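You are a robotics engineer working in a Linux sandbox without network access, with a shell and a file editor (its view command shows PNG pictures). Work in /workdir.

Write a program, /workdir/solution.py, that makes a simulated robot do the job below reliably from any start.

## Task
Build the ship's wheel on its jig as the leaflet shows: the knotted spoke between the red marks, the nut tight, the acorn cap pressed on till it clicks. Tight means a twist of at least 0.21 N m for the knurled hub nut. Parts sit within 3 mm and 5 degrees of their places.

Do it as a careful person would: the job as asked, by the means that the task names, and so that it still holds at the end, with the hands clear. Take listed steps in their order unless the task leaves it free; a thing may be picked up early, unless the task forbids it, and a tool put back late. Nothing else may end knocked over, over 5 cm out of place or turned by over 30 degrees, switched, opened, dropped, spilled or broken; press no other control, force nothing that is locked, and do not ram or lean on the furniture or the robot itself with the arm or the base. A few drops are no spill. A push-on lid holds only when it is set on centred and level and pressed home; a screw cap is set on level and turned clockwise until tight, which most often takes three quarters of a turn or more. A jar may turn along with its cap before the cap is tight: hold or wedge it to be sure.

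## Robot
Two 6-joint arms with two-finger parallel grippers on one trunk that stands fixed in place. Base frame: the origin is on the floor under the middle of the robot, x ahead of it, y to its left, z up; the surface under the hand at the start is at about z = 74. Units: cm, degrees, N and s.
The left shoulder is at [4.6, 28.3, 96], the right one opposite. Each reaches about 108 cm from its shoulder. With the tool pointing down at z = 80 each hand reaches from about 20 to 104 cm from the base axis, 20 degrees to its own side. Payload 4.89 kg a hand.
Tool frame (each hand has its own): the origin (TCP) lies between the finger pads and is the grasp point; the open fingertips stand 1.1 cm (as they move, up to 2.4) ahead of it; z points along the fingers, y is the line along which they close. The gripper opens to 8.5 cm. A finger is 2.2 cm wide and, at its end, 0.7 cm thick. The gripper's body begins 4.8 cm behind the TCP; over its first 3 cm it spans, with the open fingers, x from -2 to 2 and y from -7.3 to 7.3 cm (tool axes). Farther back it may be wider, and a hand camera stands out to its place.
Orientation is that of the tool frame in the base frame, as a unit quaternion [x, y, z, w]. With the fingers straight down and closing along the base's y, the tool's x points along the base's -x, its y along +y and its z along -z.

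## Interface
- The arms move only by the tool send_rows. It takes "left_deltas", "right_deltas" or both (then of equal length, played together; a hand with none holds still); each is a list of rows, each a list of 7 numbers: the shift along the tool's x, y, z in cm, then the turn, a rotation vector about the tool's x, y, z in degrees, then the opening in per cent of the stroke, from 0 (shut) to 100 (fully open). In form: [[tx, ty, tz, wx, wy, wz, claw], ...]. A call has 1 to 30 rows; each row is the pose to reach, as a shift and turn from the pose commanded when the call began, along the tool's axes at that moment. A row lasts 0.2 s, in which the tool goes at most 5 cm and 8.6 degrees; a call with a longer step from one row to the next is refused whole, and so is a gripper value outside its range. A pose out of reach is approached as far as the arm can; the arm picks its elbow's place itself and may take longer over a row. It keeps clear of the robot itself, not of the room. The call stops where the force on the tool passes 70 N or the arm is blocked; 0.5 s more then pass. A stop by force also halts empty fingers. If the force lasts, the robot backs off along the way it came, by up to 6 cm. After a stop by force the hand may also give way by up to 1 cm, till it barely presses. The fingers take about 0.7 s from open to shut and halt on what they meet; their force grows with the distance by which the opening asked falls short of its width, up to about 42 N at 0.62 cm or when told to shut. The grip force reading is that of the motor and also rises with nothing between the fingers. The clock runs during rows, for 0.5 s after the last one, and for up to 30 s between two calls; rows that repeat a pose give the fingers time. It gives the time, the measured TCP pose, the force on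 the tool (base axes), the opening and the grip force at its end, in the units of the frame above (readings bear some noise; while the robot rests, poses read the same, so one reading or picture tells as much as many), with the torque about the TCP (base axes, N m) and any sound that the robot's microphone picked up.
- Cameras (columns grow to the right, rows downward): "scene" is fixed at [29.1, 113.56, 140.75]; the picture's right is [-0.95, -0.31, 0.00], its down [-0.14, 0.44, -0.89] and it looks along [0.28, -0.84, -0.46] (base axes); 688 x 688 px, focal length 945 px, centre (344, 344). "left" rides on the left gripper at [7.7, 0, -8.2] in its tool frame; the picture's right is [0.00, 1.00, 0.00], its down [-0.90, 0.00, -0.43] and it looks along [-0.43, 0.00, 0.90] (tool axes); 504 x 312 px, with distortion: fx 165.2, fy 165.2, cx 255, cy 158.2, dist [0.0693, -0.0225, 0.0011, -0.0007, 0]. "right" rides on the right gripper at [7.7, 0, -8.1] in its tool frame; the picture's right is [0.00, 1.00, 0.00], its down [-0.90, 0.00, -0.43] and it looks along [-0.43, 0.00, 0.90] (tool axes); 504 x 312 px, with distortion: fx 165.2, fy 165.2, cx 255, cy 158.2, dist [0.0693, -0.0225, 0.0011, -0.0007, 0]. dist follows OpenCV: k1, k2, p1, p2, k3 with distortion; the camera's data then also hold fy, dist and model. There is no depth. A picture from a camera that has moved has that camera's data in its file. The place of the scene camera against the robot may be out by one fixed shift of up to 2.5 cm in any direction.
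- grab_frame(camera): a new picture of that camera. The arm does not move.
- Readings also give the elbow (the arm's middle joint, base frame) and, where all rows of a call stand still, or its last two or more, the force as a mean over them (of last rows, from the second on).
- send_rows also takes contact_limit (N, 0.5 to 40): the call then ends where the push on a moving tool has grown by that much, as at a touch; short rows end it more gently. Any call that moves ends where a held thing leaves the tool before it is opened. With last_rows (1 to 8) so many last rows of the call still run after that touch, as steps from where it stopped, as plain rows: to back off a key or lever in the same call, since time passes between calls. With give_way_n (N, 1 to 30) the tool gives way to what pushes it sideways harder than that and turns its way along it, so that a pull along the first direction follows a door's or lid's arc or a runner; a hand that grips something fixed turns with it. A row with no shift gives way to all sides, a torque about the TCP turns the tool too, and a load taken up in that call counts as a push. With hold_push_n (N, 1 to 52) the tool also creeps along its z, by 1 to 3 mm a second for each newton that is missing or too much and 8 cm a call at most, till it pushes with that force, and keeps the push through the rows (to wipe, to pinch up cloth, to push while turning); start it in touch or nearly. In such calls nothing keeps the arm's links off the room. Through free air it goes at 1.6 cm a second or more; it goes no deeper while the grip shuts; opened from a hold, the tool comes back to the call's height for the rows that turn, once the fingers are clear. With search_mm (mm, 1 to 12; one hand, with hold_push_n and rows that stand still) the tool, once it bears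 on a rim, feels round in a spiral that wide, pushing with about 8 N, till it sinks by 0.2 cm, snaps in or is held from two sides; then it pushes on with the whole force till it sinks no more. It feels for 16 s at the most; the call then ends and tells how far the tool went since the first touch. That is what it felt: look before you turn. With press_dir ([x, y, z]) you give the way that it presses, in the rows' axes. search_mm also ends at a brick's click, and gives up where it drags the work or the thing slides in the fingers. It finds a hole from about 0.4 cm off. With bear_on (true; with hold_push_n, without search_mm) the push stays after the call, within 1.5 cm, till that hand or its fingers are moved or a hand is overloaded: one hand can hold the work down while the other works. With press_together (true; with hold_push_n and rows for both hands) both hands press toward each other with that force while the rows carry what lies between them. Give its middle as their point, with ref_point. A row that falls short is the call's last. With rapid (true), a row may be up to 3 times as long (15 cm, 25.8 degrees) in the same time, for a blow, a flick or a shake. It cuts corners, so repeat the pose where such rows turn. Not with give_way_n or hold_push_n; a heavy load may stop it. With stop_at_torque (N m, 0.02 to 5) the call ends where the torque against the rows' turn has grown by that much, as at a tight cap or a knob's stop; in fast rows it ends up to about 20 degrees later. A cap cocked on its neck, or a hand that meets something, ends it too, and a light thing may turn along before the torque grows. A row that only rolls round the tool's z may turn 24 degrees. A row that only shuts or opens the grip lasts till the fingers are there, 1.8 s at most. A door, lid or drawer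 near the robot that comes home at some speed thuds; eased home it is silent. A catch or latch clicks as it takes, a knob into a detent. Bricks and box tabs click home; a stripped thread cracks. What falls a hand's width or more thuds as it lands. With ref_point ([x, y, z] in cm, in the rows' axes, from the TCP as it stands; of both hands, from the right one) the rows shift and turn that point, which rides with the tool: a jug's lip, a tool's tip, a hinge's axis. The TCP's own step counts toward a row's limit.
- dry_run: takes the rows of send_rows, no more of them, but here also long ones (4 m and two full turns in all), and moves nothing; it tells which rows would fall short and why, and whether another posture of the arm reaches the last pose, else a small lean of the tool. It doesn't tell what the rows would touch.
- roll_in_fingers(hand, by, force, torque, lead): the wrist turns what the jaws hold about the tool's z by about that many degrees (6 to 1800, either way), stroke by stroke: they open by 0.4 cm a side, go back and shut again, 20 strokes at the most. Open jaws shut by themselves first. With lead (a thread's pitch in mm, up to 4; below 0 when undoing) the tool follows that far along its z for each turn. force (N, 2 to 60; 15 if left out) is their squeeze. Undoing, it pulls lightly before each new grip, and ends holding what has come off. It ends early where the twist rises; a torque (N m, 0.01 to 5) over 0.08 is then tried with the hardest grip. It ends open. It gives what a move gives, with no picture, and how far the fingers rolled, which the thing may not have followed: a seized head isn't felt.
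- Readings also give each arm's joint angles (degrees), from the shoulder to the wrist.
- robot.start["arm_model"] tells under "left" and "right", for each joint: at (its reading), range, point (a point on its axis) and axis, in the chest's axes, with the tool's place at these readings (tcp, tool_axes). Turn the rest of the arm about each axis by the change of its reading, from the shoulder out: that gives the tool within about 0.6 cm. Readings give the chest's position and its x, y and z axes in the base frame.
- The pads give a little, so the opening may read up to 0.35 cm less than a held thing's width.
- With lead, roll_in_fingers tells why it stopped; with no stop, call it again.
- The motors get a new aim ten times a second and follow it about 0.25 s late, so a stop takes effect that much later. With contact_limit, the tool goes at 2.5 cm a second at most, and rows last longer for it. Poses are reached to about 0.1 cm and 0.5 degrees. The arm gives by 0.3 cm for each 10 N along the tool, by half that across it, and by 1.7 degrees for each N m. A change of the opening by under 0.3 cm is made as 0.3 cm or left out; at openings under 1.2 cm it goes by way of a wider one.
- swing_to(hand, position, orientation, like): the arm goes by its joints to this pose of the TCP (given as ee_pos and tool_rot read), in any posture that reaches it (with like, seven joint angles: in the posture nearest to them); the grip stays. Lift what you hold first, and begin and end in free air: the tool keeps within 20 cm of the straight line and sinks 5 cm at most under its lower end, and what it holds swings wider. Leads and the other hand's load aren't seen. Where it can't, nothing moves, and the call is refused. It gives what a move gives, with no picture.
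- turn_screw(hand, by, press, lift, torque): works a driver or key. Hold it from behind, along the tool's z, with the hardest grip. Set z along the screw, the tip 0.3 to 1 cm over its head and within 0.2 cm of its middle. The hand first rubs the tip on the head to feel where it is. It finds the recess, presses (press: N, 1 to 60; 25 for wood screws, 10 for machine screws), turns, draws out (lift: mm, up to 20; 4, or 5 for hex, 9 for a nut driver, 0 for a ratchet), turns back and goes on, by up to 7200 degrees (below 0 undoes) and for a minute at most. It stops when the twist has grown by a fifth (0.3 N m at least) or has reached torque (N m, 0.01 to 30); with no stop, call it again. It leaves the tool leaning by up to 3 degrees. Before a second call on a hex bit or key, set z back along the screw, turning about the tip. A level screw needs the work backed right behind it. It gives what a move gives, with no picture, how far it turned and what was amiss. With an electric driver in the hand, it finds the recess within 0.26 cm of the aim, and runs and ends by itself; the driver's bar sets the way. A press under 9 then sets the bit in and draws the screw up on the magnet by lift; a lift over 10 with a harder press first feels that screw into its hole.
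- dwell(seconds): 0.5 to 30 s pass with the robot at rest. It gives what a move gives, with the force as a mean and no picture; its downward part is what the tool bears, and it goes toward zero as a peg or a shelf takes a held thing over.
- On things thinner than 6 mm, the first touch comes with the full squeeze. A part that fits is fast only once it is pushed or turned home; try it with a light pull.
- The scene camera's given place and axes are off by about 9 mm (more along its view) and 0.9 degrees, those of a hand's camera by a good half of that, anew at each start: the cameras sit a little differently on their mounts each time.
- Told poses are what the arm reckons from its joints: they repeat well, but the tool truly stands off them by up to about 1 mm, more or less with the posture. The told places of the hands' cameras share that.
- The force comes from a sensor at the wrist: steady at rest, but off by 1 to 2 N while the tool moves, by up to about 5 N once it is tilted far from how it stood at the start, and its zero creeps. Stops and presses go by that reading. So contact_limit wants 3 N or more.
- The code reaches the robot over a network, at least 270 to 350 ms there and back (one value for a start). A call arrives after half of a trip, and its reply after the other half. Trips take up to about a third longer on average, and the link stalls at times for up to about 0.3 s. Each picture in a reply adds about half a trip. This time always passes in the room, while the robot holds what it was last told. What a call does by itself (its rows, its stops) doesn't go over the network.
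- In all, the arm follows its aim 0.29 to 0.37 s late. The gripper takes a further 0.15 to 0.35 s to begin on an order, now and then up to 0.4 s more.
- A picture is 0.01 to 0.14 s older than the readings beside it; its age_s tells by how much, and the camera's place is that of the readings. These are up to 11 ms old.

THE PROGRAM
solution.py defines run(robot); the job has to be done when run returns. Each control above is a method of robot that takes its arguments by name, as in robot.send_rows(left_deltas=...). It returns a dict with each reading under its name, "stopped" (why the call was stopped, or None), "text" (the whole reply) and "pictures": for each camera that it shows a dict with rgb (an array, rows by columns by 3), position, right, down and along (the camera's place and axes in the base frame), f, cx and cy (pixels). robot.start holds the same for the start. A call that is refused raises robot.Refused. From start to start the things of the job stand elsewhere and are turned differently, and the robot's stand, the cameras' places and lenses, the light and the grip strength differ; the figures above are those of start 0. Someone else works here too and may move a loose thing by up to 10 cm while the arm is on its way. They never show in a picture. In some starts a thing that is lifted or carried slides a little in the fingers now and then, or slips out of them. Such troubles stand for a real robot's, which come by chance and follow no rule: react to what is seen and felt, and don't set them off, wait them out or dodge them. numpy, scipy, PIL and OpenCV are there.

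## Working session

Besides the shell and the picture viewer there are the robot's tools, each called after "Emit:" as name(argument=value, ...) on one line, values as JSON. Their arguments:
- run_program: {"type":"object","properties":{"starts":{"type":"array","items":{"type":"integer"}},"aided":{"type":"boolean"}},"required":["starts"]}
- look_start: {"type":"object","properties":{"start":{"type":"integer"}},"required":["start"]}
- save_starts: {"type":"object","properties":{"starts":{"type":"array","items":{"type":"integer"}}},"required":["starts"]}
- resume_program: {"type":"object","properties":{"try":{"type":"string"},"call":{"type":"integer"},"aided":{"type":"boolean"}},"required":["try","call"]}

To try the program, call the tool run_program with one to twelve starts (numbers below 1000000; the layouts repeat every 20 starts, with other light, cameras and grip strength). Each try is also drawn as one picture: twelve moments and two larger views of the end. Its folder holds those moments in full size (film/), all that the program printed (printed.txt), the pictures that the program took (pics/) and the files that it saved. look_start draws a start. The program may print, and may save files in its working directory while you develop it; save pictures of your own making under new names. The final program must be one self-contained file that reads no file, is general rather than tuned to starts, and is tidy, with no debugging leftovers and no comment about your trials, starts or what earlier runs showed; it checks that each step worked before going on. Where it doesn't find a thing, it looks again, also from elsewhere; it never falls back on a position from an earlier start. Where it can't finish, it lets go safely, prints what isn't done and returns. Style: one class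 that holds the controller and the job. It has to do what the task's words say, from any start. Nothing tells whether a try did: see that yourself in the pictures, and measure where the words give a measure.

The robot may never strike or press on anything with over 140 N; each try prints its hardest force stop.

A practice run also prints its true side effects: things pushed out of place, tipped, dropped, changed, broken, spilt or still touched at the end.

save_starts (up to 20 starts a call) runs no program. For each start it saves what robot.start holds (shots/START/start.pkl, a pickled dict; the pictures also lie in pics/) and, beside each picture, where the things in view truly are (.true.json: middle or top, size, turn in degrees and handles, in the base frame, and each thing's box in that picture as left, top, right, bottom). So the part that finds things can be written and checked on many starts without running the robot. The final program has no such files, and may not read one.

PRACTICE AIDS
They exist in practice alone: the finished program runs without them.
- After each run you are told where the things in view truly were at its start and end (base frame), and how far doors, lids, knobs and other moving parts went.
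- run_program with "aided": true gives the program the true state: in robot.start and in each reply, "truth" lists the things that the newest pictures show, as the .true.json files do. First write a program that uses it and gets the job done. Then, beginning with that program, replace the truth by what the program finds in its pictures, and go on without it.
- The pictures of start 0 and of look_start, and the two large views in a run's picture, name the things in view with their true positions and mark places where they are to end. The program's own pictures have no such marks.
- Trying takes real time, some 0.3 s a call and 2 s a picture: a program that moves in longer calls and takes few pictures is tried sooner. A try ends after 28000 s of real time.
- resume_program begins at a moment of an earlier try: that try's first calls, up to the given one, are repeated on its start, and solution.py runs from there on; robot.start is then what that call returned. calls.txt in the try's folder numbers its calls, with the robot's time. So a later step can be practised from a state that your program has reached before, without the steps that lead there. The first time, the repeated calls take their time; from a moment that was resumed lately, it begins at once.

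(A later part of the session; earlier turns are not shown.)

Emit:
run_program(starts=[2000,2002,2003,2005,2007,2009,2010,2011,2013,2016,2017,2018], aided=true)

```text
start 2000: the program ran to its end; ended at 455 s after 209 calls; force stops 0; side effects: none; picture: runs/016_start2000/film.png
truly, at the start (base frame, cm): knotted king spoke middle [58.0, -25.0, 76.1], turned -90.0 degrees; turned wheel spoke middle [55.8, 35.2, 76.1], turned 90.0 degrees; turned wheel spoke middle [60.7, 35.0, 76.1], turned 90.0 degrees; turned wheel spoke middle [65.6, 35.4, 76.1], turned 90.0 degrees; turned wheel spoke middle [70.5, 35.2, 76.1], turned 90.0 degrees; turned wheel spoke middle [75.4, 35.0, 76.1], turned 90.0 degrees; turned wheel spoke middle [80.3, 35.4, 76.1], turned 90.0 degrees; turned wheel spoke middle [85.2, 35.2, 76.1], turned 90.0 degrees; curved rim piece middle [83.7, -16.5, 76.3], turned 0.0 degrees; curved rim piece middle [83.7, -28.5, 76.3], turned 0.0 degrees; curved rim piece middle [77.5, -16.5, 76.3], turned 0.0 degrees; curved rim piece middle [77.5, -28.5, 76.3], turned 0.0 degrees; curved rim piece middle [71.3, -16.5, 76.3], turned 0.0 degrees; curved rim piece middle [71.3, -28.5, 76.3], turned 0.0 degrees; curved rim piece middle [65.1, -16.5, 76.3], turned 0.0 degrees; curved rim piece middle [65.1, -28.5, 76.3], turned 0.0 degrees
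truly, at the end (base frame, cm): knotted king spoke middle [80.5, 5.0, 78.3], turned 0.0 degrees; turned wheel spoke middle [63.5, -1.9, 78.3], turned -135.0 degrees; turned wheel spoke middle [67.4, 28.0, 76.1], turned 80.0 degrees; turned wheel spoke middle [77.5, 12.0, 78.3], turned 45.0 degrees; turned wheel spoke middle [70.6, 35.2, 76.1], turned 91.0 degrees; turned wheel spoke middle [70.5, 14.9, 78.3], turned 90.0 degrees; turned wheel spoke middle [77.4, -2.0, 78.3], turned -46.0 degrees; turned wheel spoke middle [70.4, -4.8, 78.3], turned -90.0 degrees; curved rim piece middle [83.8, -16.5, 76.3], turned 0.0 degrees; curved rim piece middle [83.8, -28.5, 76.3], turned 0.0 degrees; curved rim piece middle [77.6, -16.5, 76.3], turned 0.0 degrees; curved rim piece middle [77.6, -28.5, 76.3], turned 0.0 degrees; curved rim piece middle [71.4, -16.5, 76.3], turned 0.0 degrees; curved rim piece middle [71.4, -28.5, 76.3], turned 0.0 degrees; curved rim piece middle [65.2, -16.5, 76.3], turned 0.0 degrees; curved rim piece middle [65.2, -28.5, 76.3], turned 0.0 degrees
-0.04, 0.01] w 3.0 0.0 q7 79.9 t 426.9  
  #196 grab_frame
  #197 send_rows l n=1  [67.46, 27.69, 79.81] F [-0.2, -0.2, 0.4] M [0.03, -0.01, 0.02] w 3.0 0.1 q7 80.0 t 428.7  
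  #198 send_rows l n=6 {'contact_limit': 8} [67.49, 27.68, 78.71] F [-0.4, 0.5, 0.4] M [-0.07, -0.03, 0.0] w 3.0 0.0 q7 80.0 t 430.8 stopped in row 6 (left hand): the force on the tool changed by as much 
  #199 send_rows l n=1  [67.4, 27.64, 78.71] F [-0.8, 0.5, 1.1] M [-0.04, -0.08, 0.02] w 3.0 0.1 q7 79.9 t 432.0  
  #200 send_rows l n=4  [67.47, 27.63, 82.26] F [-0.2, 0.2, -0.3] M [-0.01, -0.01, -0.02] w 3.0 0.0 q7 79.9 t 433.8  
pick(left) -> False 23s
MOVE False real 771
STATE 200 open 13
  #201 send_rows l n=12  [70.55, 27.94, 92.09] F [-1.0, -0.3, -0.7] M [0.05, -0.11, -0.02] w 8.52 0.0 q7 0.6 t 437.1  
  #202 grab_frame
recognise() -> ({name=spoke pose=[65.73 18.34 75.20 y79.4 l0.1] match=0.84 count=149}, {name=spoke pose=[70.81 25.28 75.22 y90.8 l0.0] match=0.83 count=147}, {name=hub plate pose=[58.63 20.85 75.23 y0.0 l0.2] match=0.71 count=144}, {name=cap pose=[83.01 21.51 75.21 y0.0 l0.0] match=0.92 count=37}) 2s
STOCK {'king spoke': 0, 'spoke': 2, 'rim piece': 8, 'hub plate': 1, 'nut': 1, 'cap': 1}
survey(spoke) -> None 6s
plan() -> {cost=5.85 hand=left hold={opening=3.00 turn=0 tilt=0 roll=0} spin=0 entry=(1, spoke, [0.00 0.00 0.80 y135.0 l0.0]) target=[70.60 4.93 77.42 y134.9 l0.0] part={name=spoke pose=[65.73 18.34 75.20 y79.4 l0.1] match=0.84 count=149}}
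  #203 send_rows l n=12  [67.47, 27.7, 81.26] F [-0.7, 0.6, -0.4] M [-0.05, -0.09, 0.02] w 3.04 0.0 q7 80.5 t 443.7  
  #204 grab_frame
  #205 send_rows l n=1  [67.43, 27.68, 79.83] F [-0.6, 0.6, -0.2] M [-0.08, -0.06, 0.02] w 3.04 0.0 q7 80.3 t 445.5  
  #206 send_rows l n=6 {'contact_limit': 8} [67.52, 27.69, 78.71] F [-1.0, -0.3, 1.6] M [0.02, -0.16, 0.01] w 3.04 0.0 q7 80.2 t 447.6 stopped in row 6 (left hand): the force on the tool changed by as much 
  #207 send_rows l n=1  [67.51, 27.69, 78.71] F [-0.5, 0.2, 0.6] M [0.01, -0.09, 0.01] w 3.04 0.2 q7 80.2 t 448.8  
  #208 send_rows l n=4  [67.45, 27.7, 82.2] F [-0.6, 0.4, -0.4] M [-0.05, -0.07, -0.02] w 3.04 0.0 q7 80.2 t 450.5  
pick(left) -> False 21s
MOVE False real 798
Stopped: too many moves in a row went wrong. Not done: spoke, spoke, rim piece, rim piece, rim piece, rim piece, rim piece, rim piece, rim piece, rim piece, hub plate, nut, cap.
  #209 send_rows l n=15  [51.99, 41.88, 104.06] F [0.0, -0.1, -0.2] M [0.05, 0.0, 0.0] w 3.04 0.1 q7 -16.7 t 454.5

start 2002: the program ran to its end; ended at 1076 s after 448 calls; force stops 0; side effects: none; picture: runs/016_start2002/film.png
truly, at the start (base frame, cm): knotted king spoke middle [58.0, -25.0, 76.1], turned -90.0 degrees; turned wheel spoke middle [55.8, 35.2, 76.1], turned 90.0 degrees; turned wheel spoke middle [60.7, 35.0, 76.1], turned 90.0 degrees; turned wheel spoke middle [65.6, 35.4, 76.1], turned 90.0 degrees; turned wheel spoke middle [70.5, 35.2, 76.1], turned 90.0 degrees; turned wheel spoke middle [75.4, 35.0, 76.1], turned 90.0 degrees; turned wheel spoke middle [80.3, 35.4, 76.1], turned 90.0 degrees; turned wheel spoke middle [85.2, 35.2, 76.1], turned 90.0 degrees; curved rim piece middle [83.7, -16.5, 76.3], turned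 0.0 degrees; curved rim piece middle [83.7, -28.5, 76.3], turned 0.0 degrees; curved rim piece middle [77.5, -16.5, 76.3], turned 0.0 degrees; curved rim piece middle [77.5, -28.5, 76.3], turned 0.0 degrees; curved rim piece middle [71.3, -16.5, 76.3], turned 0.0 degrees; curved rim piece middle [71.3, -28.5, 76.3], turned 0.0 degrees; curved rim piece middle [65.1, -16.5, 76.3], turned 0.0 degrees; curved rim piece middle [65.4, -27.5, 76.3], turned -174.0 degrees
truly, at the end (base frame, cm): knotted king spoke middle [80.4, 4.9, 78.3], turned 0.0 degrees; turned wheel spoke middle [77.6, 11.9, 78.3], turned 45.0 degrees; turned wheel spoke middle [70.6, 14.9, 78.3], turned 89.0 degrees; turned wheel spoke middle [70.4, -4.8, 78.3], turned -91.0 degrees; turned wheel spoke middle [63.5, -1.9, 78.3], turned -136.0 degrees; turned wheel spoke middle [77.4, -2.0, 78.3], turned -45.0 degrees; turned wheel spoke middle [60.6, 5.1, 78.3], turned 180.0 degrees; turned wheel spoke middle [63.6, 12.0, 78.3], turned 134.0 degrees; curved rim piece middle [61.0, 1.2, 78.5], turned -157.0 degrees; curved rim piece middle [66.6, 14.5, 78.5], turned 113.0 degrees; curved rim piece middle [66.4, -4.4, 78.5], turned -113.0 degrees; curved rim piece middle [61.0, 9.0, 78.5], turned 157.0 degrees; curved rim piece middle [80.0, 8.8, 78.5], turned 21.0 degrees; curved rim piece middle [74.6, 14.5, 78.5], turned 67.0 degrees; curved rim piece middle [74.3, -4.5, 78.5], turned -68.0 degrees; curved rim piece middle [79.9, 1.0, 78.5], turned -23.0 degrees
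2, 0.02, -0.01] w 1.76 39.1 q7 35.3 t 1040.6  
pick(left) -> True 19s
  #433 send_rows l n=3  [83.16, 21.39, 88.54] F [-0.2, 0.0, -0.4] M [0.01, -0.03, -0.04] w 1.76 38.7 q7 35.3 t 1042.1  
  #434 send_rows l n=15  [70.64, 4.87, 88.24] F [0.2, -0.1, 0.5] M [0.06, 0.04, 0.01] w 1.76 39.3 q7 -10.5 t 1046.0  
  #435 grab_frame
fit_held(cap) -> {pose=[70.64 4.92 85.38 y-59.9 l0.2] match=0.81 count=23}
sight_jig() -> {pose=[70.63 4.98 76.63 y-0.3 l0.1] match=0.72 count=1267}
  #436 send_rows l n=1  [70.61, 4.95, 86.84] F [-0.3, -0.4, 0.3] M [0.09, 0.0, -0.01] w 1.76 38.7 q7 -10.5 t 1048.3  
  #437 grab_frame
fit_held(cap) -> {pose=[70.60 5.00 83.97 y-59.9 l0.3] match=0.74 count=25}
sight_jig() -> {pose=[70.61 4.98 76.59 y-0.3 l0.1] match=0.70 count=1186}
  #438 send_rows l n=1  [70.61, 4.95, 86.84] F [-0.2, -0.1, 0.2] M [0.05, 0.01, 0.0] w 1.76 38.9 q7 -11.0 t 1050.3  
line_up(left) -> [70.63 4.99 84.80 y-30.3 l0.3] 14s
  #439 send_rows l n=15 {'contact_limit': 9} [70.62, 4.96, 85.08] F [0.3, 0.0, 2.0] M [0.0, 0.05, -0.01] w 1.76 38.7 q7 -11.0 t 1054.3 stopped in row 15 (left hand): the force on the tool changed by as muc 
lower(left) -> True 11s
  #440 send_rows l n=1  [70.62, 4.96, 85.08] F [0.1, -0.1, 0.9] M [0.05, 0.03, 0.0] w 2.73 0.1 q7 -11.0 t 1056.2  
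  #441 send_rows l n=4  [70.63, 4.95, 88.49] F [0.3, 0.1, -0.6] M [0.01, 0.05, -0.05] w 2.73 0.1 q7 -11.0 t 1057.9  
  #442 send_rows l n=1  [70.63, 4.95, 88.5] F [0.0, 0.5, -0.6] M [-0.04, 0.03, -0.04] w 0.0 28.1 q7 -11.0 t 1059.4  
  #443 send_rows l n=1  [70.55, 4.92, 87.73] F [-0.1, 0.1, 0.5] M [0.04, 0.02, 0.01] w 0.0 28.1 q7 -11.0 t 1060.5  
  #444 send_rows l n=11 {'contact_limit': 5} [70.54, 4.93, 86.67] F [0.0, -0.3, 0.9] M [0.08, 0.03, -0.02] w 0.0 29.3 q7 -11.0 t 1063.0 stopped in row 9 (left hand): the force on the tool changed by as much 
  #445 send_rows l n=12 {'hold_push_n': 20} [70.65, 4.93, 86.6] F [-1.3, 0.5, 19.8] M [0.07, 0.02, -0.03] w 0.0 28.7 q7 -11.0 t 1066.4  
  #446 send_rows l n=12 {'hold_push_n': 35} [70.66, 4.93, 86.52] F [-4.5, 1.8, 34.2] M [0.14, 0.15, -0.03] w 0.0 28.7 q7 -11.0 t 1069.7  ['heard: snap']
  #447 send_rows l n=4  [70.54, 4.95, 88.77] F [-0.3, -0.1, -0.5] M [0.06, -0.03, -0.05] w 0.0 28.5 q7 -11.0 t 1071.4  
press_home(left) -> True 47s
seat(left) -> True 79s
MOVE True real 2287
The wheel is built: the nut is tight and the cap has clicked on.
  #448 send_rows l n=15  [51.81, 41.98, 103.85] F [0.1, -0.1, 0.4] M [0.05, 0.04, -0.02] w 0.0 27.9 q7 -16.7 t 1075.5

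start 2003: the program ran to its end; ended at 935 s after 389 calls; force stops 0; side effects: none; picture: runs/016_start2003/film.png
truly, at the start (base frame, cm): knotted king spoke middle [56.6, -31.4, 76.1], turned 105.0 degrees; turned wheel spoke middle [55.8, 30.2, 76.1], turned 90.0 degrees; turned wheel spoke middle [60.7, 30.0, 76.1], turned 90.0 degrees; turned wheel spoke middle [65.6, 30.4, 76.1], turned 90.0 degrees; turned wheel spoke middle [70.5, 30.2, 76.1], turned 90.0 degrees; turned wheel spoke middle [75.4, 30.0, 76.1], turned 90.0 degrees; turned wheel spoke middle [80.3, 30.4, 76.1], turned 90.0 degrees; turned wheel spoke middle [85.2, 30.2, 76.1], turned 90.0 degrees; curved rim piece middle [83.7, -21.5, 76.3], turned 0.0 degrees; curved rim piece middle [83.7, -33.5, 76.3], turned 0.0 degrees; curved rim piece middle [77.5, -21.5, 76.3], turned 0.0 degrees; curved rim piece middle [77.5, -33.5, 76.3], turned 0.0 degrees; curved rim piece middle [71.3, -21.5, 76.3], turned 0.0 degrees; curved rim piece middle [71.3, -33.5, 76.3], turned 0.0 degrees; curved rim piece middle [65.1, -21.5, 76.3], turned 0.0 degrees; curved rim piece middle [64.2, -32.1, 76.3], turned 24.0 degrees
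truly, at the end (base frame, cm): knotted king spoke middle [80.4, 0.0, 78.3], turned 0.0 degrees; turned wheel spoke middle [63.5, 7.0, 78.3], turned 135.0 degrees; turned wheel spoke middle [70.5, -9.9, 78.3], turned -90.0 degrees; turned wheel spoke middle [63.5, -7.0, 78.3], turned -135.0 degrees; turned wheel spoke middle [77.4, -7.0, 78.3], turned -45.0 degrees; turned wheel spoke middle [77.5, 6.9, 78.3], turned 45.0 degrees; turned wheel spoke middle [70.5, 9.8, 78.3], turned 90.0 degrees; turned wheel spoke middle [60.6, 0.0, 78.3], turned -180.0 degrees; curved rim piece middle [66.5, -9.5, 78.5], turned -113.0 degrees; curved rim piece middle [61.0, -3.9, 78.5], turned -157.0 degrees; curved rim piece middle [79.9, 3.9, 78.5], turned 22.0 degrees; curved rim piece middle [74.4, 9.4, 78.5], turned 68.0 degrees; curved rim piece middle [74.4, -9.5, 78.5], turned -67.0 degrees; curved rim piece middle [61.0, 3.9, 78.5], turned 158.0 degrees; curved rim piece middle [79.9, -4.0, 78.5], turned -23.0 degrees; curved rim piece middle [66.5, 9.5, 78.5], turned 112.0 degrees
F [0.4, -1.5, 1.5] M [0.24, 0.08, 0.01] w 1.77 36.1 q7 39.0 t 902.3  
way_out() -> [0. 0. 0.]
  #374 send_rows l n=5  [83.02, 16.32, 80.83] F [0.1, -1.2, 0.2] M [0.18, 0.03, -0.01] w 1.77 36.2 q7 39.0 t 904.2  
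pick(left) -> True 18s
  #375 send_rows l n=3  [82.98, 16.33, 88.35] F [0.4, -1.6, 0.7] M [0.22, 0.07, -0.01] w 1.77 36.7 q7 39.0 t 905.7  
  #376 send_rows l n=14  [70.52, -0.07, 87.94] F [0.8, -1.3, 1.1] M [0.18, 0.12, 0.0] w 1.77 36.1 q7 -6.8 t 909.4  
  #377 grab_frame
fit_held(cap) -> {pose=[70.53 -0.14 85.26 y-60.0 l0.2] match=0.83 count=27}
sight_jig() -> {pose=[70.44 -0.18 76.60 y-0.5 l0.1] match=0.76 count=1250}
  #378 send_rows l n=1  [70.54, -0.05, 86.65] F [0.4, -1.5, 0.9] M [0.21, 0.06, 0.01] w 1.77 35.6 q7 -7.4 t 911.6  
  #379 grab_frame
fit_held(cap) -> {pose=[70.52 -0.18 84.00 y-60.5 l0.5] match=0.86 count=27}
sight_jig() -> {pose=[70.42 -0.20 76.60 y-0.5 l0.1] match=0.75 count=1180}
  #380 send_rows l n=1  [70.54, -0.03, 86.64] F [0.0, -1.6, 0.9] M [0.23, 0.01, 0.01] w 1.77 36.0 q7 -7.6 t 913.7  
line_up(left) -> [70.50 -0.05 84.59 y-30.5 l0.3] 13s
  #381 send_rows l n=15 {'contact_limit': 9} [70.5, -0.06, 84.81] F [0.8, -2.1, 1.9] M [0.28, 0.17, 0.02] w 1.77 35.9 q7 -7.6 t 917.8 stopped in row 15 (left hand): the force on the tool changed by as muc 
lower(left) -> True 9s
  #382 send_rows l n=1  [70.5, -0.06, 84.8] F [1.0, -2.2, 1.0] M [0.31, 0.16, 0.02] w 2.72 0.1 q7 -7.6 t 919.3  
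  #383 send_rows l n=4  [70.47, 0.01, 88.27] F [0.2, -1.5, 0.7] M [0.2, 0.02, -0.01] w 2.75 0.1 q7 -7.6 t 921.0  
  #384 send_rows l n=1  [70.48, 0.02, 88.27] F [0.3, -1.7, 0.8] M [0.23, 0.03, -0.01] w 0.0 25.2 q7 -7.6 t 922.5  
  #385 send_rows l n=1  [70.4, -0.02, 87.65] F [0.7, -1.5, 1.2] M [0.2, 0.12, 0.01] w 0.0 25.7 q7 -7.3 t 923.5  
  #386 send_rows l n=11 {'contact_limit': 5} [70.39, -0.03, 86.68] F [-0.2, -1.4, 2.6] M [0.19, 0.02, 0.02] w 0.0 26.4 q7 -7.3 t 926.2 stopped in row 9 (left hand): the force on the tool changed by as much 
  #387 send_rows l n=12 {'hold_push_n': 20} [70.41, -0.06, 86.54] F [-4.2, 1.1, 20.8] M [0.26, 0.17, 0.01] w 0.0 25.9 q7 -7.3 t 929.5  ['heard: snap']
  #388 send_rows l n=4  [70.44, -0.05, 89.6] F [0.7, -1.6, 0.8] M [0.22, 0.11, 0.0] w 0.0 25.5 q7 -7.3 t 931.2  
press_home(left) -> True 21s
seat(left) -> True 47s
MOVE True real 1894
The wheel is built: the nut is tight and the cap has clicked on.
  #389 send_rows l n=16  [52.03, 42.04, 103.96] F [0.6, -1.9, 1.0] M [0.26, 0.07, 0.01] w 0.0 25.7 q7 -17.0 t 935.3

start 2005: the program ran to its end; ended at 465 s after 212 calls; force stops 0; side effects: none; picture: runs/016_start2005/film.png
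truly, at the start (base frame, cm): knotted king spoke middle [53.0, -30.0, 76.1], turned -90.0 degrees; turned wheel spoke middle [50.8, 30.2, 76.1], turned 90.0 degrees; turned wheel spoke middle [55.7, 30.0, 76.1], turned 90.0 degrees; turned wheel spoke middle [60.6, 30.4, 76.1], turned 90.0 degrees; turned wheel spoke middle [65.5, 30.2, 76.1], turned 90.0 degrees; turned wheel spoke middle [70.4, 30.0, 76.1], turned 90.0 degrees; turned wheel spoke middle [75.3, 30.4, 76.1], turned 90.0 degrees; turned wheel spoke middle [80.2, 30.2, 76.1], turned 90.0 degrees; curved rim piece middle [78.7, -21.5, 76.3], turned 0.0 degrees; curved rim piece middle [78.7, -33.5, 76.3], turned 0.0 degrees; curved rim piece middle [72.5, -21.5, 76.3], turned 0.0 degrees; curved rim piece middle [72.5, -33.5, 76.3], turned 0.0 degrees; curved rim piece middle [66.3, -21.5, 76.3], turned 0.0 degrees; curved rim piece middle [66.3, -33.5, 76.3], turned 0.0 degrees; curved rim piece middle [60.1, -21.5, 76.3], turned 0.0 degrees; curved rim piece middle [58.2, -32.1, 76.3], turned 9.0 degrees
truly, at the end (base frame, cm): knotted king spoke middle [75.5, 0.0, 78.3], turned 0.0 degrees; turned wheel spoke middle [65.5, 9.8, 78.3], turned 90.0 degrees; turned wheel spoke middle [57.6, 27.5, 76.1], turned 85.0 degrees; turned wheel spoke middle [60.7, 30.3, 76.1], turned 91.0 degrees; turned wheel spoke middle [65.5, -9.9, 78.3], turned -90.0 degrees; turned wheel spoke middle [72.5, -7.0, 78.3], turned -45.0 degrees; turned wheel spoke middle [58.5, -7.0, 78.3], turned -135.0 degrees; turned wheel spoke middle [72.4, 7.0, 78.3], turned 45.0 degrees; curved rim piece middle [78.8, -21.5, 76.3], turned 0.0 degrees; curved rim piece middle [78.7, -33.5, 76.3], turned 0.0 degrees; curved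 rim piece middle [72.6, -21.5, 76.3], turned 0.0 degrees; curved rim piece middle [72.5, -33.5, 76.3], turned 0.0 degrees; curved rim piece middle [66.4, -21.5, 76.3], turned 0.0 degrees; curved rim piece middle [66.3, -33.5, 76.3], turned 0.0 degrees; curved rim piece middle [60.2, -21.5, 76.3], turned 0.0 degrees; curved rim piece middle [58.3, -32.1, 76.3], turned 9.0 degrees
=149}}
  #198 send_rows l n=13  [57.47, 27.01, 81.2] F [0.8, -0.2, 0.0] M [0.02, 0.12, 0.0] w 3.04 0.0 q7 86.6 t 435.1  
  #199 grab_frame
  #200 send_rows l n=1  [57.52, 27.09, 79.85] F [0.3, -0.3, 0.0] M [0.03, 0.05, 0.01] w 3.04 0.0 q7 86.6 t 437.0  
  #201 send_rows l n=6 {'contact_limit': 8} [57.53, 27.12, 78.49] F [0.0, -0.3, 0.7] M [0.03, 0.08, 0.0] w 2.99 0.1 q7 86.6 t 439.1 stopped in row 6 (left hand): the force on the tool changed by as much 
  #202 send_rows l n=1  [57.54, 27.12, 78.5] F [0.5, -0.3, 0.1] M [0.04, 0.1, 0.0] w 3.04 0.0 q7 86.6 t 440.4  
  #203 send_rows l n=4  [57.51, 27.12, 81.96] F [0.1, 0.2, -0.8] M [-0.03, 0.06, -0.02] w 3.04 0.3 q7 86.6 t 442.2  
pick(left) -> False 29s
MOVE False real 827
STATE 203 open 13
  #204 send_rows l n=13  [60.71, 27.59, 92.06] F [0.6, -0.6, 0.3] M [0.09, 0.1, -0.01] w 8.53 0.1 q7 0.8 t 445.8  
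  #205 grab_frame
recognise() -> ({name=spoke pose=[56.73 17.57 75.16 y85.0 l0.1] match=0.87 count=149}, {name=spoke pose=[60.71 20.34 75.17 y90.5 l0.1] match=0.78 count=147}, {name=hub plate pose=[53.53 15.67 75.19 y0.0 l0.1] match=0.74 count=143}) 3s
STOCK {'king spoke': 0, 'spoke': 2, 'rim piece': 9, 'hub plate': 1, 'nut': 2, 'cap': 1}
survey(spoke) -> None 7s
plan() -> {cost=7.62 hand=left hold={opening=3.00 turn=0 tilt=0 roll=0} spin=0 entry=(1, spoke, [0.00 0.00 0.80 y180.0 l0.0]) target=[65.41 -0.11 77.37 y-179.9 l0.0] part={name=spoke pose=[56.73 17.57 75.16 y85.0 l0.1] match=0.87 count=149}}
  #206 send_rows l n=13  [57.58, 26.97, 81.23] F [0.8, -0.1, -0.3] M [0.02, 0.13, 0.0] w 3.04 0.0 q7 87.1 t 453.1  
  #207 grab_frame
  #208 send_rows l n=1  [57.53, 27.06, 79.84] F [1.1, -0.3, 0.5] M [0.05, 0.17, 0.0] w 3.04 0.0 q7 86.8 t 454.9  
  #209 send_rows l n=6 {'contact_limit': 8} [57.54, 27.04, 78.51] F [-0.2, -0.2, 1.3] M [0.01, 0.06, -0.01] w 3.04 0.1 q7 86.8 t 457.0 stopped in row 6 (left hand): the force on the tool changed by as much 
  #210 send_rows l n=1  [57.53, 27.05, 78.51] F [0.4, 0.0, 0.9] M [-0.02, 0.06, 0.0] w 3.04 0.0 q7 86.8 t 458.3  
  #211 send_rows l n=4  [57.46, 27.06, 81.95] F [0.6, -0.3, -0.2] M [0.03, 0.09, -0.03] w 3.04 0.1 q7 86.8 t 460.1  
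pick(left) -> False 29s
MOVE False real 863
Stopped: too many moves in a row went wrong. Not done: spoke, spoke, rim piece, rim piece, rim piece, rim piece, rim piece, rim piece, rim piece, rim piece, hub plate, nut, cap.
  #212 send_rows l n=16  [52.01, 42.06, 103.97] F [0.9, -0.1, -0.1] M [0.03, 0.14, -0.01] w 3.04 0.1 q7 -17.5 t 464.3

start 2007: the program ran to its end; ended at 1020 s after 388 calls; force stops 0; side effects: none; picture: runs/016_start2007/film.png
truly, at the start (base frame, cm): knotted king spoke middle [63.0, -35.0, 76.1], turned -90.0 degrees; turned wheel spoke middle [60.8, 25.2, 76.1], turned 90.0 degrees; turned wheel spoke middle [65.7, 25.0, 76.1], turned 90.0 degrees; turned wheel spoke middle [70.6, 25.4, 76.1], turned 90.0 degrees; turned wheel spoke middle [75.5, 25.2, 76.1], turned 90.0 degrees; turned wheel spoke middle [80.4, 25.0, 76.1], turned 90.0 degrees; turned wheel spoke middle [85.3, 25.4, 76.1], turned 90.0 degrees; turned wheel spoke middle [90.2, 25.2, 76.1], turned 90.0 degrees; curved rim piece middle [88.7, -26.5, 76.3], turned 0.0 degrees; curved rim piece middle [88.7, -38.5, 76.3], turned 0.0 degrees; curved rim piece middle [82.5, -26.5, 76.3], turned 0.0 degrees; curved rim piece middle [82.5, -38.5, 76.3], turned 0.0 degrees; curved rim piece middle [76.3, -26.5, 76.3], turned 0.0 degrees; curved rim piece middle [76.3, -38.5, 76.3], turned 0.0 degrees; curved rim piece middle [68.2, -25.9, 76.3], turned -14.0 degrees; curved rim piece middle [70.1, -38.5, 76.3], turned 0.0 degrees
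truly, at the end (base frame, cm): knotted king spoke middle [85.4, -5.0, 78.3], turned 0.0 degrees; turned wheel spoke middle [75.5, -14.9, 78.3], turned -90.0 degrees; turned wheel spoke middle [82.5, -12.0, 78.3], turned -45.0 degrees; turned wheel spoke middle [65.6, -4.9, 78.3], turned 180.0 degrees; turned wheel spoke middle [75.5, 4.9, 78.3], turned 90.0 degrees; turned wheel spoke middle [82.5, 2.0, 78.3], turned 45.0 degrees; turned wheel spoke middle [68.4, -12.0, 78.3], turned -135.0 degrees; turned wheel spoke middle [68.5, 2.0, 78.3], turned 135.0 degrees; curved rim piece middle [79.4, -14.4, 78.5], turned -67.0 degrees; curved rim piece middle [79.4, 4.5, 78.5], turned 67.0 degrees; curved rim piece middle [85.0, -8.9, 78.5], turned -23.0 degrees; curved rim piece middle [65.9, -1.0, 78.5], turned 158.0 degrees; curved rim piece middle [65.9, -8.9, 78.5], turned -158.0 degrees; curved rim piece middle [71.5, 4.6, 78.5], turned 113.0 degrees; curved rim piece middle [71.4, -14.5, 78.5], turned -113.0 degrees; curved rim piece middle [85.0, -1.1, 78.5], turned 22.0 degrees
3] w 1.76 42.7 q7 9.5 t 982.8  
pick(left) -> True 13s
  #373 send_rows l n=3  [81.03, 15.82, 88.39] F [-0.6, 0.9, -0.4] M [-0.15, -0.08, -0.04] w 1.76 42.5 q7 9.5 t 984.3  
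  #374 send_rows l n=15  [75.32, -5.11, 88.16] F [-0.4, 0.3, -0.2] M [-0.05, -0.06, -0.01] w 1.76 42.8 q7 -5.0 t 988.4  
  #375 grab_frame
fit_held(cap) -> {pose=[75.33 -5.27 85.45 y-30.0 l0.3] match=0.77 count=28}
sight_jig() -> {pose=[75.37 -5.05 76.63 y-0.2 l0.1] match=0.72 count=1327}
  #376 send_rows l n=1  [75.37, -4.93, 86.7] F [-0.6, 0.7, -0.5] M [-0.09, -0.09, 0.0] w 1.76 42.8 q7 -5.1 t 990.6  
  #377 grab_frame
fit_held(cap) -> {pose=[75.40 -5.12 84.01 y-30.0 l0.3] match=0.79 count=28}
sight_jig() -> {pose=[75.39 -5.03 76.62 y-0.2 l0.1] match=0.70 count=1264}
  #378 send_rows l n=1  [75.37, -4.93, 86.69] F [-0.7, 0.8, -0.2] M [-0.12, -0.1, 0.0] w 1.76 42.7 q7 -5.1 t 992.9  
line_up(left) -> [75.41 -4.92 84.68 y-30.2 l0.1] 14s
  #379 send_rows l n=15 {'contact_limit': 9} [75.39, -4.93, 84.9] F [-0.8, 1.2, 0.9] M [-0.14, -0.08, 0.0] w 1.76 43.1 q7 -5.6 t 997.1 stopped in row 15 (left hand): the force on the tool changed by as muc 
lower(left) -> True 13s
  #380 send_rows l n=1  [75.39, -4.93, 84.9] F [-0.4, 0.8, -0.1] M [-0.12, -0.07, -0.01] w 2.76 0.0 q7 -5.6 t 998.7  
  #381 send_rows l n=4  [75.38, -4.93, 88.36] F [-0.6, 0.4, 0.5] M [-0.07, -0.08, -0.04] w 2.76 0.1 q7 -5.6 t 1000.6  
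  #382 send_rows l n=1  [75.39, -4.92, 88.37] F [-0.5, 0.7, -0.2] M [-0.13, -0.07, -0.02] w 0.0 34.4 q7 -5.7 t 1002.4  
  #383 send_rows l n=1  [75.46, -5.01, 87.68] F [-0.4, 0.7, 0.2] M [-0.13, -0.05, 0.0] w 0.0 34.5 q7 -5.7 t 1003.7  
  #384 send_rows l n=11 {'contact_limit': 5} [75.43, -5.1, 86.7] F [-0.4, 0.7, 1.2] M [-0.09, -0.01, 0.0] w 0.0 34.5 q7 -5.7 t 1006.6 stopped in row 11 (left hand): the force on the tool changed by as muc 
  #385 send_rows l n=12 {'hold_push_n': 20} [75.5, -5.08, 86.64] F [-1.1, 2.0, 20.1] M [-0.01, -0.03, 0.0] w 0.0 32.9 q7 -5.7 t 1010.0  
  #386 send_rows l n=12 {'hold_push_n': 35} [75.51, -5.04, 86.56] F [-4.7, 5.5, 34.5] M [0.13, 0.12, -0.02] w 0.0 32.7 q7 -5.7 t 1013.5  ['heard: snap']
  #387 send_rows l n=4  [75.38, -5.1, 88.62] F [-0.6, 0.4, -0.4] M [-0.07, -0.08, -0.03] w 0.0 34.9 q7 -5.6 t 1015.3  
press_home(left) -> True 47s
seat(left) -> True 80s
MOVE True real 2171
The wheel is built: the nut is tight and the cap has clicked on.
  #388 send_rows l n=18  [51.96, 41.95, 104.13] F [-0.5, 0.4, -0.3] M [-0.05, -0.07, -0.01] w 0.0 34.8 q7 -16.9 t 1020.0

start 2009: the program ran to its end; ended at 615 s after 252 calls; force stops 0; side effects: none; picture: runs/016_start2009/film.png
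truly, at the start (base frame, cm): knotted king spoke middle [68.0, -20.0, 76.1], turned -90.0 degrees; turned wheel spoke middle [65.8, 40.2, 76.1], turned 90.0 degrees; turned wheel spoke middle [70.7, 40.0, 76.1], turned 90.0 degrees; turned wheel spoke middle [75.6, 40.4, 76.1], turned 90.0 degrees; turned wheel spoke middle [80.5, 40.2, 76.1], turned 90.0 degrees; turned wheel spoke middle [85.4, 40.0, 76.1], turned 90.0 degrees; turned wheel spoke middle [90.3, 40.4, 76.1], turned 90.0 degrees; turned wheel spoke middle [95.2, 40.2, 76.1], turned 90.0 degrees; curved rim piece middle [93.7, -11.5, 76.3], turned 0.0 degrees; curved rim piece middle [93.7, -23.5, 76.3], turned 0.0 degrees; curved rim piece middle [87.5, -11.5, 76.3], turned 0.0 degrees; curved rim piece middle [87.5, -23.5, 76.3], turned 0.0 degrees; curved rim piece middle [81.3, -11.5, 76.3], turned 0.0 degrees; curved rim piece middle [81.3, -23.5, 76.3], turned 0.0 degrees; curved rim piece middle [75.1, -11.5, 76.3], turned 0.0 degrees; curved rim piece middle [76.4, -23.7, 76.3], turned -3.0 degrees
truly, at the end (base frame, cm): knotted king spoke middle [90.5, 10.0, 78.3], turned 0.0 degrees; turned wheel spoke middle [87.5, 17.0, 78.3], turned 45.0 degrees; turned wheel spoke middle [73.5, 3.0, 78.3], turned -135.0 degrees; turned wheel spoke middle [75.8, 22.4, 77.5], turned -67.0 degrees; turned wheel spoke middle [80.5, 0.1, 78.3], turned -90.0 degrees; turned wheel spoke middle [80.5, 19.9, 78.3], turned 90.0 degrees; turned wheel spoke middle [87.5, 3.0, 78.3], turned -45.0 degrees; turned wheel spoke middle [73.5, 17.0, 78.3], turned 135.0 degrees; curved rim piece middle [93.7, -11.5, 76.3], turned 0.0 degrees; curved rim piece middle [93.7, -23.5, 76.3], turned 0.0 degrees; curved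 rim piece middle [87.5, -11.5, 76.3], turned 0.0 degrees; curved rim piece middle [87.5, -23.5, 76.3], turned 0.0 degrees; curved rim piece middle [81.3, -11.5, 76.3], turned 0.0 degrees; curved rim piece middle [81.3, -23.5, 76.3], turned 0.0 degrees; curved rim piece middle [75.1, -11.5, 76.3], turned 0.0 degrees; curved rim piece middle [76.4, -23.7, 76.3], turned -3.0 degrees
  
  #243 grab_frame
recognise() -> ({name=cap pose=[92.83 26.61 75.21 y-0.0 l0.0] match=0.90 count=37})
STOCK {'king spoke': 0, 'spoke': 0, 'rim piece': 8, 'hub plate': 1, 'nut': 1, 'cap': 1}
  #244 send_rows l n=13  [52.0, 42.02, 103.96] F [0.2, 1.3, 0.6] M [-0.18, 0.04, 0.0] w 8.51 0.0 q7 -16.9 t 588.1  
  #245 send_rows r n=11  [90.75, -27.0, 92.34] F [-0.9, 0.2, -0.2] M [-0.02, -0.15, -0.01] w 8.51 0.0 q7 1.0 t 591.3  
  #246 grab_frame
recognise() -> ({name=rim piece pose=[77.41 -11.44 75.20 y-0.5 l0.1] match=0.88 count=107}, {name=rim piece pose=[71.22 -11.48 75.21 y-0.2 l0.2] match=0.85 count=104}, {name=rim piece pose=[83.59 -11.41 75.21 y-0.6 l0.1] match=0.84 count=105}, {name=rim piece pose=[83.55 -23.41 75.20 y-0.6 l0.0] match=0.82 count=106}, {name=rim piece pose=[71.17 -23.43 75.22 y-0.2 l0.1] match=0.86 count=100}, {name=rim piece pose=[77.36 -23.42 75.20 y-0.2 l0.1] match=0.76 count=105}, {name=rim piece pose=[66.29 -22.97 75.22 y-3.7 l0.1] match=0.81 count=74}) 3s
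STOCK {'king spoke': 0, 'spoke': 0, 'rim piece': 8, 'hub plate': 1, 'nut': 1, 'cap': 1}
  #247 send_rows r n=14  [51.99, -42.02, 103.99] F [-0.1, 1.1, -0.7] M [-0.15, -0.02, -0.03] w 8.51 0.1 q7 -17.0 t 599.1  
  #248 send_rows l n=10  [66.78, 10.0, 92.13] F [-0.9, 1.0, 0.7] M [-0.18, -0.15, 0.02] w 8.51 0.0 q7 15.3 t 602.1  
  #249 grab_frame
recognise() -> ({name=rim piece pose=[64.71 -11.40 75.19 y0.0 l0.1] match=0.92 count=105}, {name=hub plate pose=[68.38 25.68 75.21 y-0.0 l0.0] match=0.66 count=132}, {name=rim piece pose=[70.88 -11.48 75.18 y0.3 l0.2] match=0.90 count=72}, {name=nut pose=[67.35 -5.96 75.21 y0.0 l0.0] match=0.67 count=82}) 2s
STOCK {'king spoke': 0, 'spoke': 0, 'rim piece': 8, 'hub plate': 1, 'nut': 1, 'cap': 1}
  #250 send_rows l n=7  [92.49, 9.94, 91.59] F [-0.6, 1.3, 0.4] M [-0.16, -0.08, -0.06] w 8.51 0.0 q7 12.3 t 607.5  
  #251 grab_frame
recognise() -> ({name=rim piece pose=[83.39 -11.41 75.17 y0.3 l0.2] match=0.89 count=106}, {name=rim piece pose=[77.22 -11.41 75.19 y0.3 l0.0] match=0.88 count=97}, {name=cap pose=[92.91 26.39 75.20 y-0.0 l0.0] match=0.89 count=37})
STOCK {'king spoke': 0, 'spoke': 0, 'rim piece': 8, 'hub plate': 1, 'nut': 1, 'cap': 1}
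survey(spoke) -> None 141s
Stopped: no spoke is to be seen. Not done: spoke, rim piece, rim piece, rim piece, rim piece, rim piece, rim piece, rim piece, rim piece, hub plate, nut, cap.
  #252 send_rows l n=17  [51.96, 42.06, 103.85] F [0.3, 0.8, 0.0] M [-0.11, 0.05, 0.01] w 8.51 0.0 q7 -17.2 t 614.6

start 2010: the program ran to its end; ended at 967 s after 382 calls; force stops 0; side effects: none; picture: runs/016_start2010/film.png
truly, at the start (base frame, cm): knotted king spoke middle [68.0, -30.0, 76.1], turned -90.0 degrees; turned wheel spoke middle [66.1, 28.9, 76.1], turned -86.0 degrees; turned wheel spoke middle [70.7, 30.0, 76.1], turned 90.0 degrees; turned wheel spoke middle [75.6, 30.4, 76.1], turned 90.0 degrees; turned wheel spoke middle [80.5, 30.2, 76.1], turned 90.0 degrees; turned wheel spoke middle [85.4, 30.0, 76.1], turned 90.0 degrees; turned wheel spoke middle [90.3, 30.4, 76.1], turned 90.0 degrees; turned wheel spoke middle [95.2, 30.2, 76.1], turned 90.0 degrees; curved rim piece middle [93.7, -21.5, 76.3], turned 0.0 degrees; curved rim piece middle [93.7, -33.5, 76.3], turned 0.0 degrees; curved rim piece middle [87.5, -21.5, 76.3], turned 0.0 degrees; curved rim piece middle [87.5, -33.5, 76.3], turned 0.0 degrees; curved rim piece middle [81.3, -21.5, 76.3], turned 0.0 degrees; curved rim piece middle [81.3, -33.5, 76.3], turned 0.0 degrees; curved rim piece middle [74.5, -22.8, 76.3], turned 141.0 degrees; curved rim piece middle [74.5, -34.4, 76.3], turned -27.0 degrees
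truly, at the end (base frame, cm): knotted king spoke middle [90.5, 0.0, 78.3], turned 0.0 degrees; turned wheel spoke middle [87.5, -7.0, 78.3], turned -45.0 degrees; turned wheel spoke middle [87.5, 7.0, 78.3], turned 45.0 degrees; turned wheel spoke middle [80.5, 9.9, 78.3], turned 90.0 degrees; turned wheel spoke middle [80.5, -9.9, 78.3], turned -90.0 degrees; turned wheel spoke middle [70.6, 0.0, 78.3], turned -180.0 degrees; turned wheel spoke middle [73.4, -7.0, 78.3], turned -135.0 degrees; turned wheel spoke middle [73.5, 7.0, 78.3], turned 135.0 degrees; curved rim piece middle [84.5, -9.5, 78.5], turned -67.0 degrees; curved rim piece middle [70.9, -3.9, 78.5], turned -158.0 degrees; curved rim piece middle [76.5, -9.5, 78.5], turned -113.0 degrees; curved rim piece middle [71.0, 4.0, 78.5], turned 158.0 degrees; curved rim piece middle [90.0, 4.0, 78.5], turned 22.0 degrees; curved rim piece middle [76.5, 9.6, 78.5], turned 113.0 degrees; curved rim piece middle [84.3, 9.5, 78.5], turned 68.0 degrees; curved rim piece middle [90.0, -3.9, 78.5], turned -22.0 degrees
] F [0.6, -0.1, 0.2] M [-0.01, 0.12, -0.01] w 1.76 35.1 q7 37.7 t 932.6  
way_out() -> [0. 0. 0.]
  #367 send_rows l n=5  [92.78, 16.48, 80.85] F [1.0, -0.4, -1.2] M [0.04, 0.15, 0.01] w 1.76 35.5 q7 37.7 t 934.5  
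pick(left) -> True 19s
  #368 send_rows l n=3  [92.22, 16.54, 88.3] F [0.5, 0.0, -0.6] M [-0.01, 0.09, 0.01] w 1.76 35.6 q7 37.7 t 936.9  
  #369 send_rows l n=14  [80.4, -0.08, 87.89] F [0.4, 0.0, -0.4] M [0.01, 0.08, 0.02] w 1.76 35.7 q7 -9.8 t 940.5  
  #370 grab_frame
fit_held(cap) -> {pose=[80.36 -0.10 85.29 y-60.1 l0.3] match=0.80 count=23}
sight_jig() -> {pose=[80.29 0.06 76.65 y-0.3 l0.1] match=0.72 count=1279}
  #371 send_rows l n=1  [80.36, 0.05, 86.62] F [0.7, 0.0, -0.1] M [0.0, 0.11, 0.02] w 1.76 35.8 q7 -9.9 t 942.7  
  #372 grab_frame
fit_held(cap) -> {pose=[80.35 -0.00 83.98 y-60.1 l0.4] match=0.85 count=23}
sight_jig() -> {pose=[80.29 0.06 76.62 y-0.2 l0.2] match=0.69 count=1245}
  #373 send_rows l n=1  [80.37, 0.04, 86.62] F [0.7, 0.1, -0.4] M [-0.02, 0.12, 0.02] w 1.76 35.8 q7 -9.9 t 944.8  
line_up(left) -> [80.29 0.07 84.61 y-30.4 l0.3] 14s
  #374 send_rows l n=15 {'contact_limit': 9} [80.32, 0.03, 84.87] F [-0.2, 0.7, 1.8] M [-0.05, 0.06, 0.03] w 1.76 35.9 q7 -9.9 t 948.9 stopped in row 15 (left hand): the force on the tool changed by as muc 
lower(left) -> True 13s
  #375 send_rows l n=1  [80.32, 0.03, 84.87] F [0.3, 0.4, 0.0] M [-0.07, 0.07, 0.02] w 2.73 0.0 q7 -9.9 t 950.4  
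  #376 send_rows l n=4  [80.32, -0.0, 88.34] F [0.5, 0.1, -0.9] M [-0.03, 0.09, 0.0] w 2.73 0.0 q7 -9.9 t 952.1  
  #377 send_rows l n=1  [80.31, -0.0, 88.33] F [0.8, 0.0, -0.6] M [0.0, 0.13, 0.01] w 0.0 25.3 q7 -9.9 t 953.8  
  #378 send_rows l n=1  [80.32, 0.01, 87.67] F [0.7, 0.3, -0.2] M [-0.06, 0.11, 0.02] w 0.0 25.8 q7 -9.9 t 955.0  
  #379 send_rows l n=11 {'contact_limit': 5} [80.34, -0.03, 86.7] F [0.3, 0.6, 1.4] M [-0.06, 0.09, 0.03] w 0.0 25.9 q7 -9.9 t 957.7 stopped in row 10 (left hand): the force on the tool changed by as muc 
  #380 send_rows l n=12 {'hold_push_n': 20} [80.38, 0.03, 86.58] F [-3.3, 2.5, 19.7] M [0.02, 0.15, 0.01] w 0.0 25.7 q7 -9.9 t 961.0  ['heard: snap']
  #381 send_rows l n=4  [80.34, 0.03, 89.42] F [0.8, -0.1, -0.5] M [-0.02, 0.12, 0.01] w 0.0 25.3 q7 -9.9 t 962.8  
press_home(left) -> True 30s
seat(left) -> True 64s
MOVE True real 2030
The wheel is built: the nut is tight and the cap has clicked on.
  #382 send_rows l n=17  [52.2, 42.06, 104.28] F [0.2, -0.3, -0.3] M [0.02, 0.04, 0.0] w 0.0 25.9 q7 -17.1 t 967.2

start 2011: the program ran to its end; ended at 334 s after 157 calls; force stops 0; side effects: none; picture: runs/016_start2011/film.png
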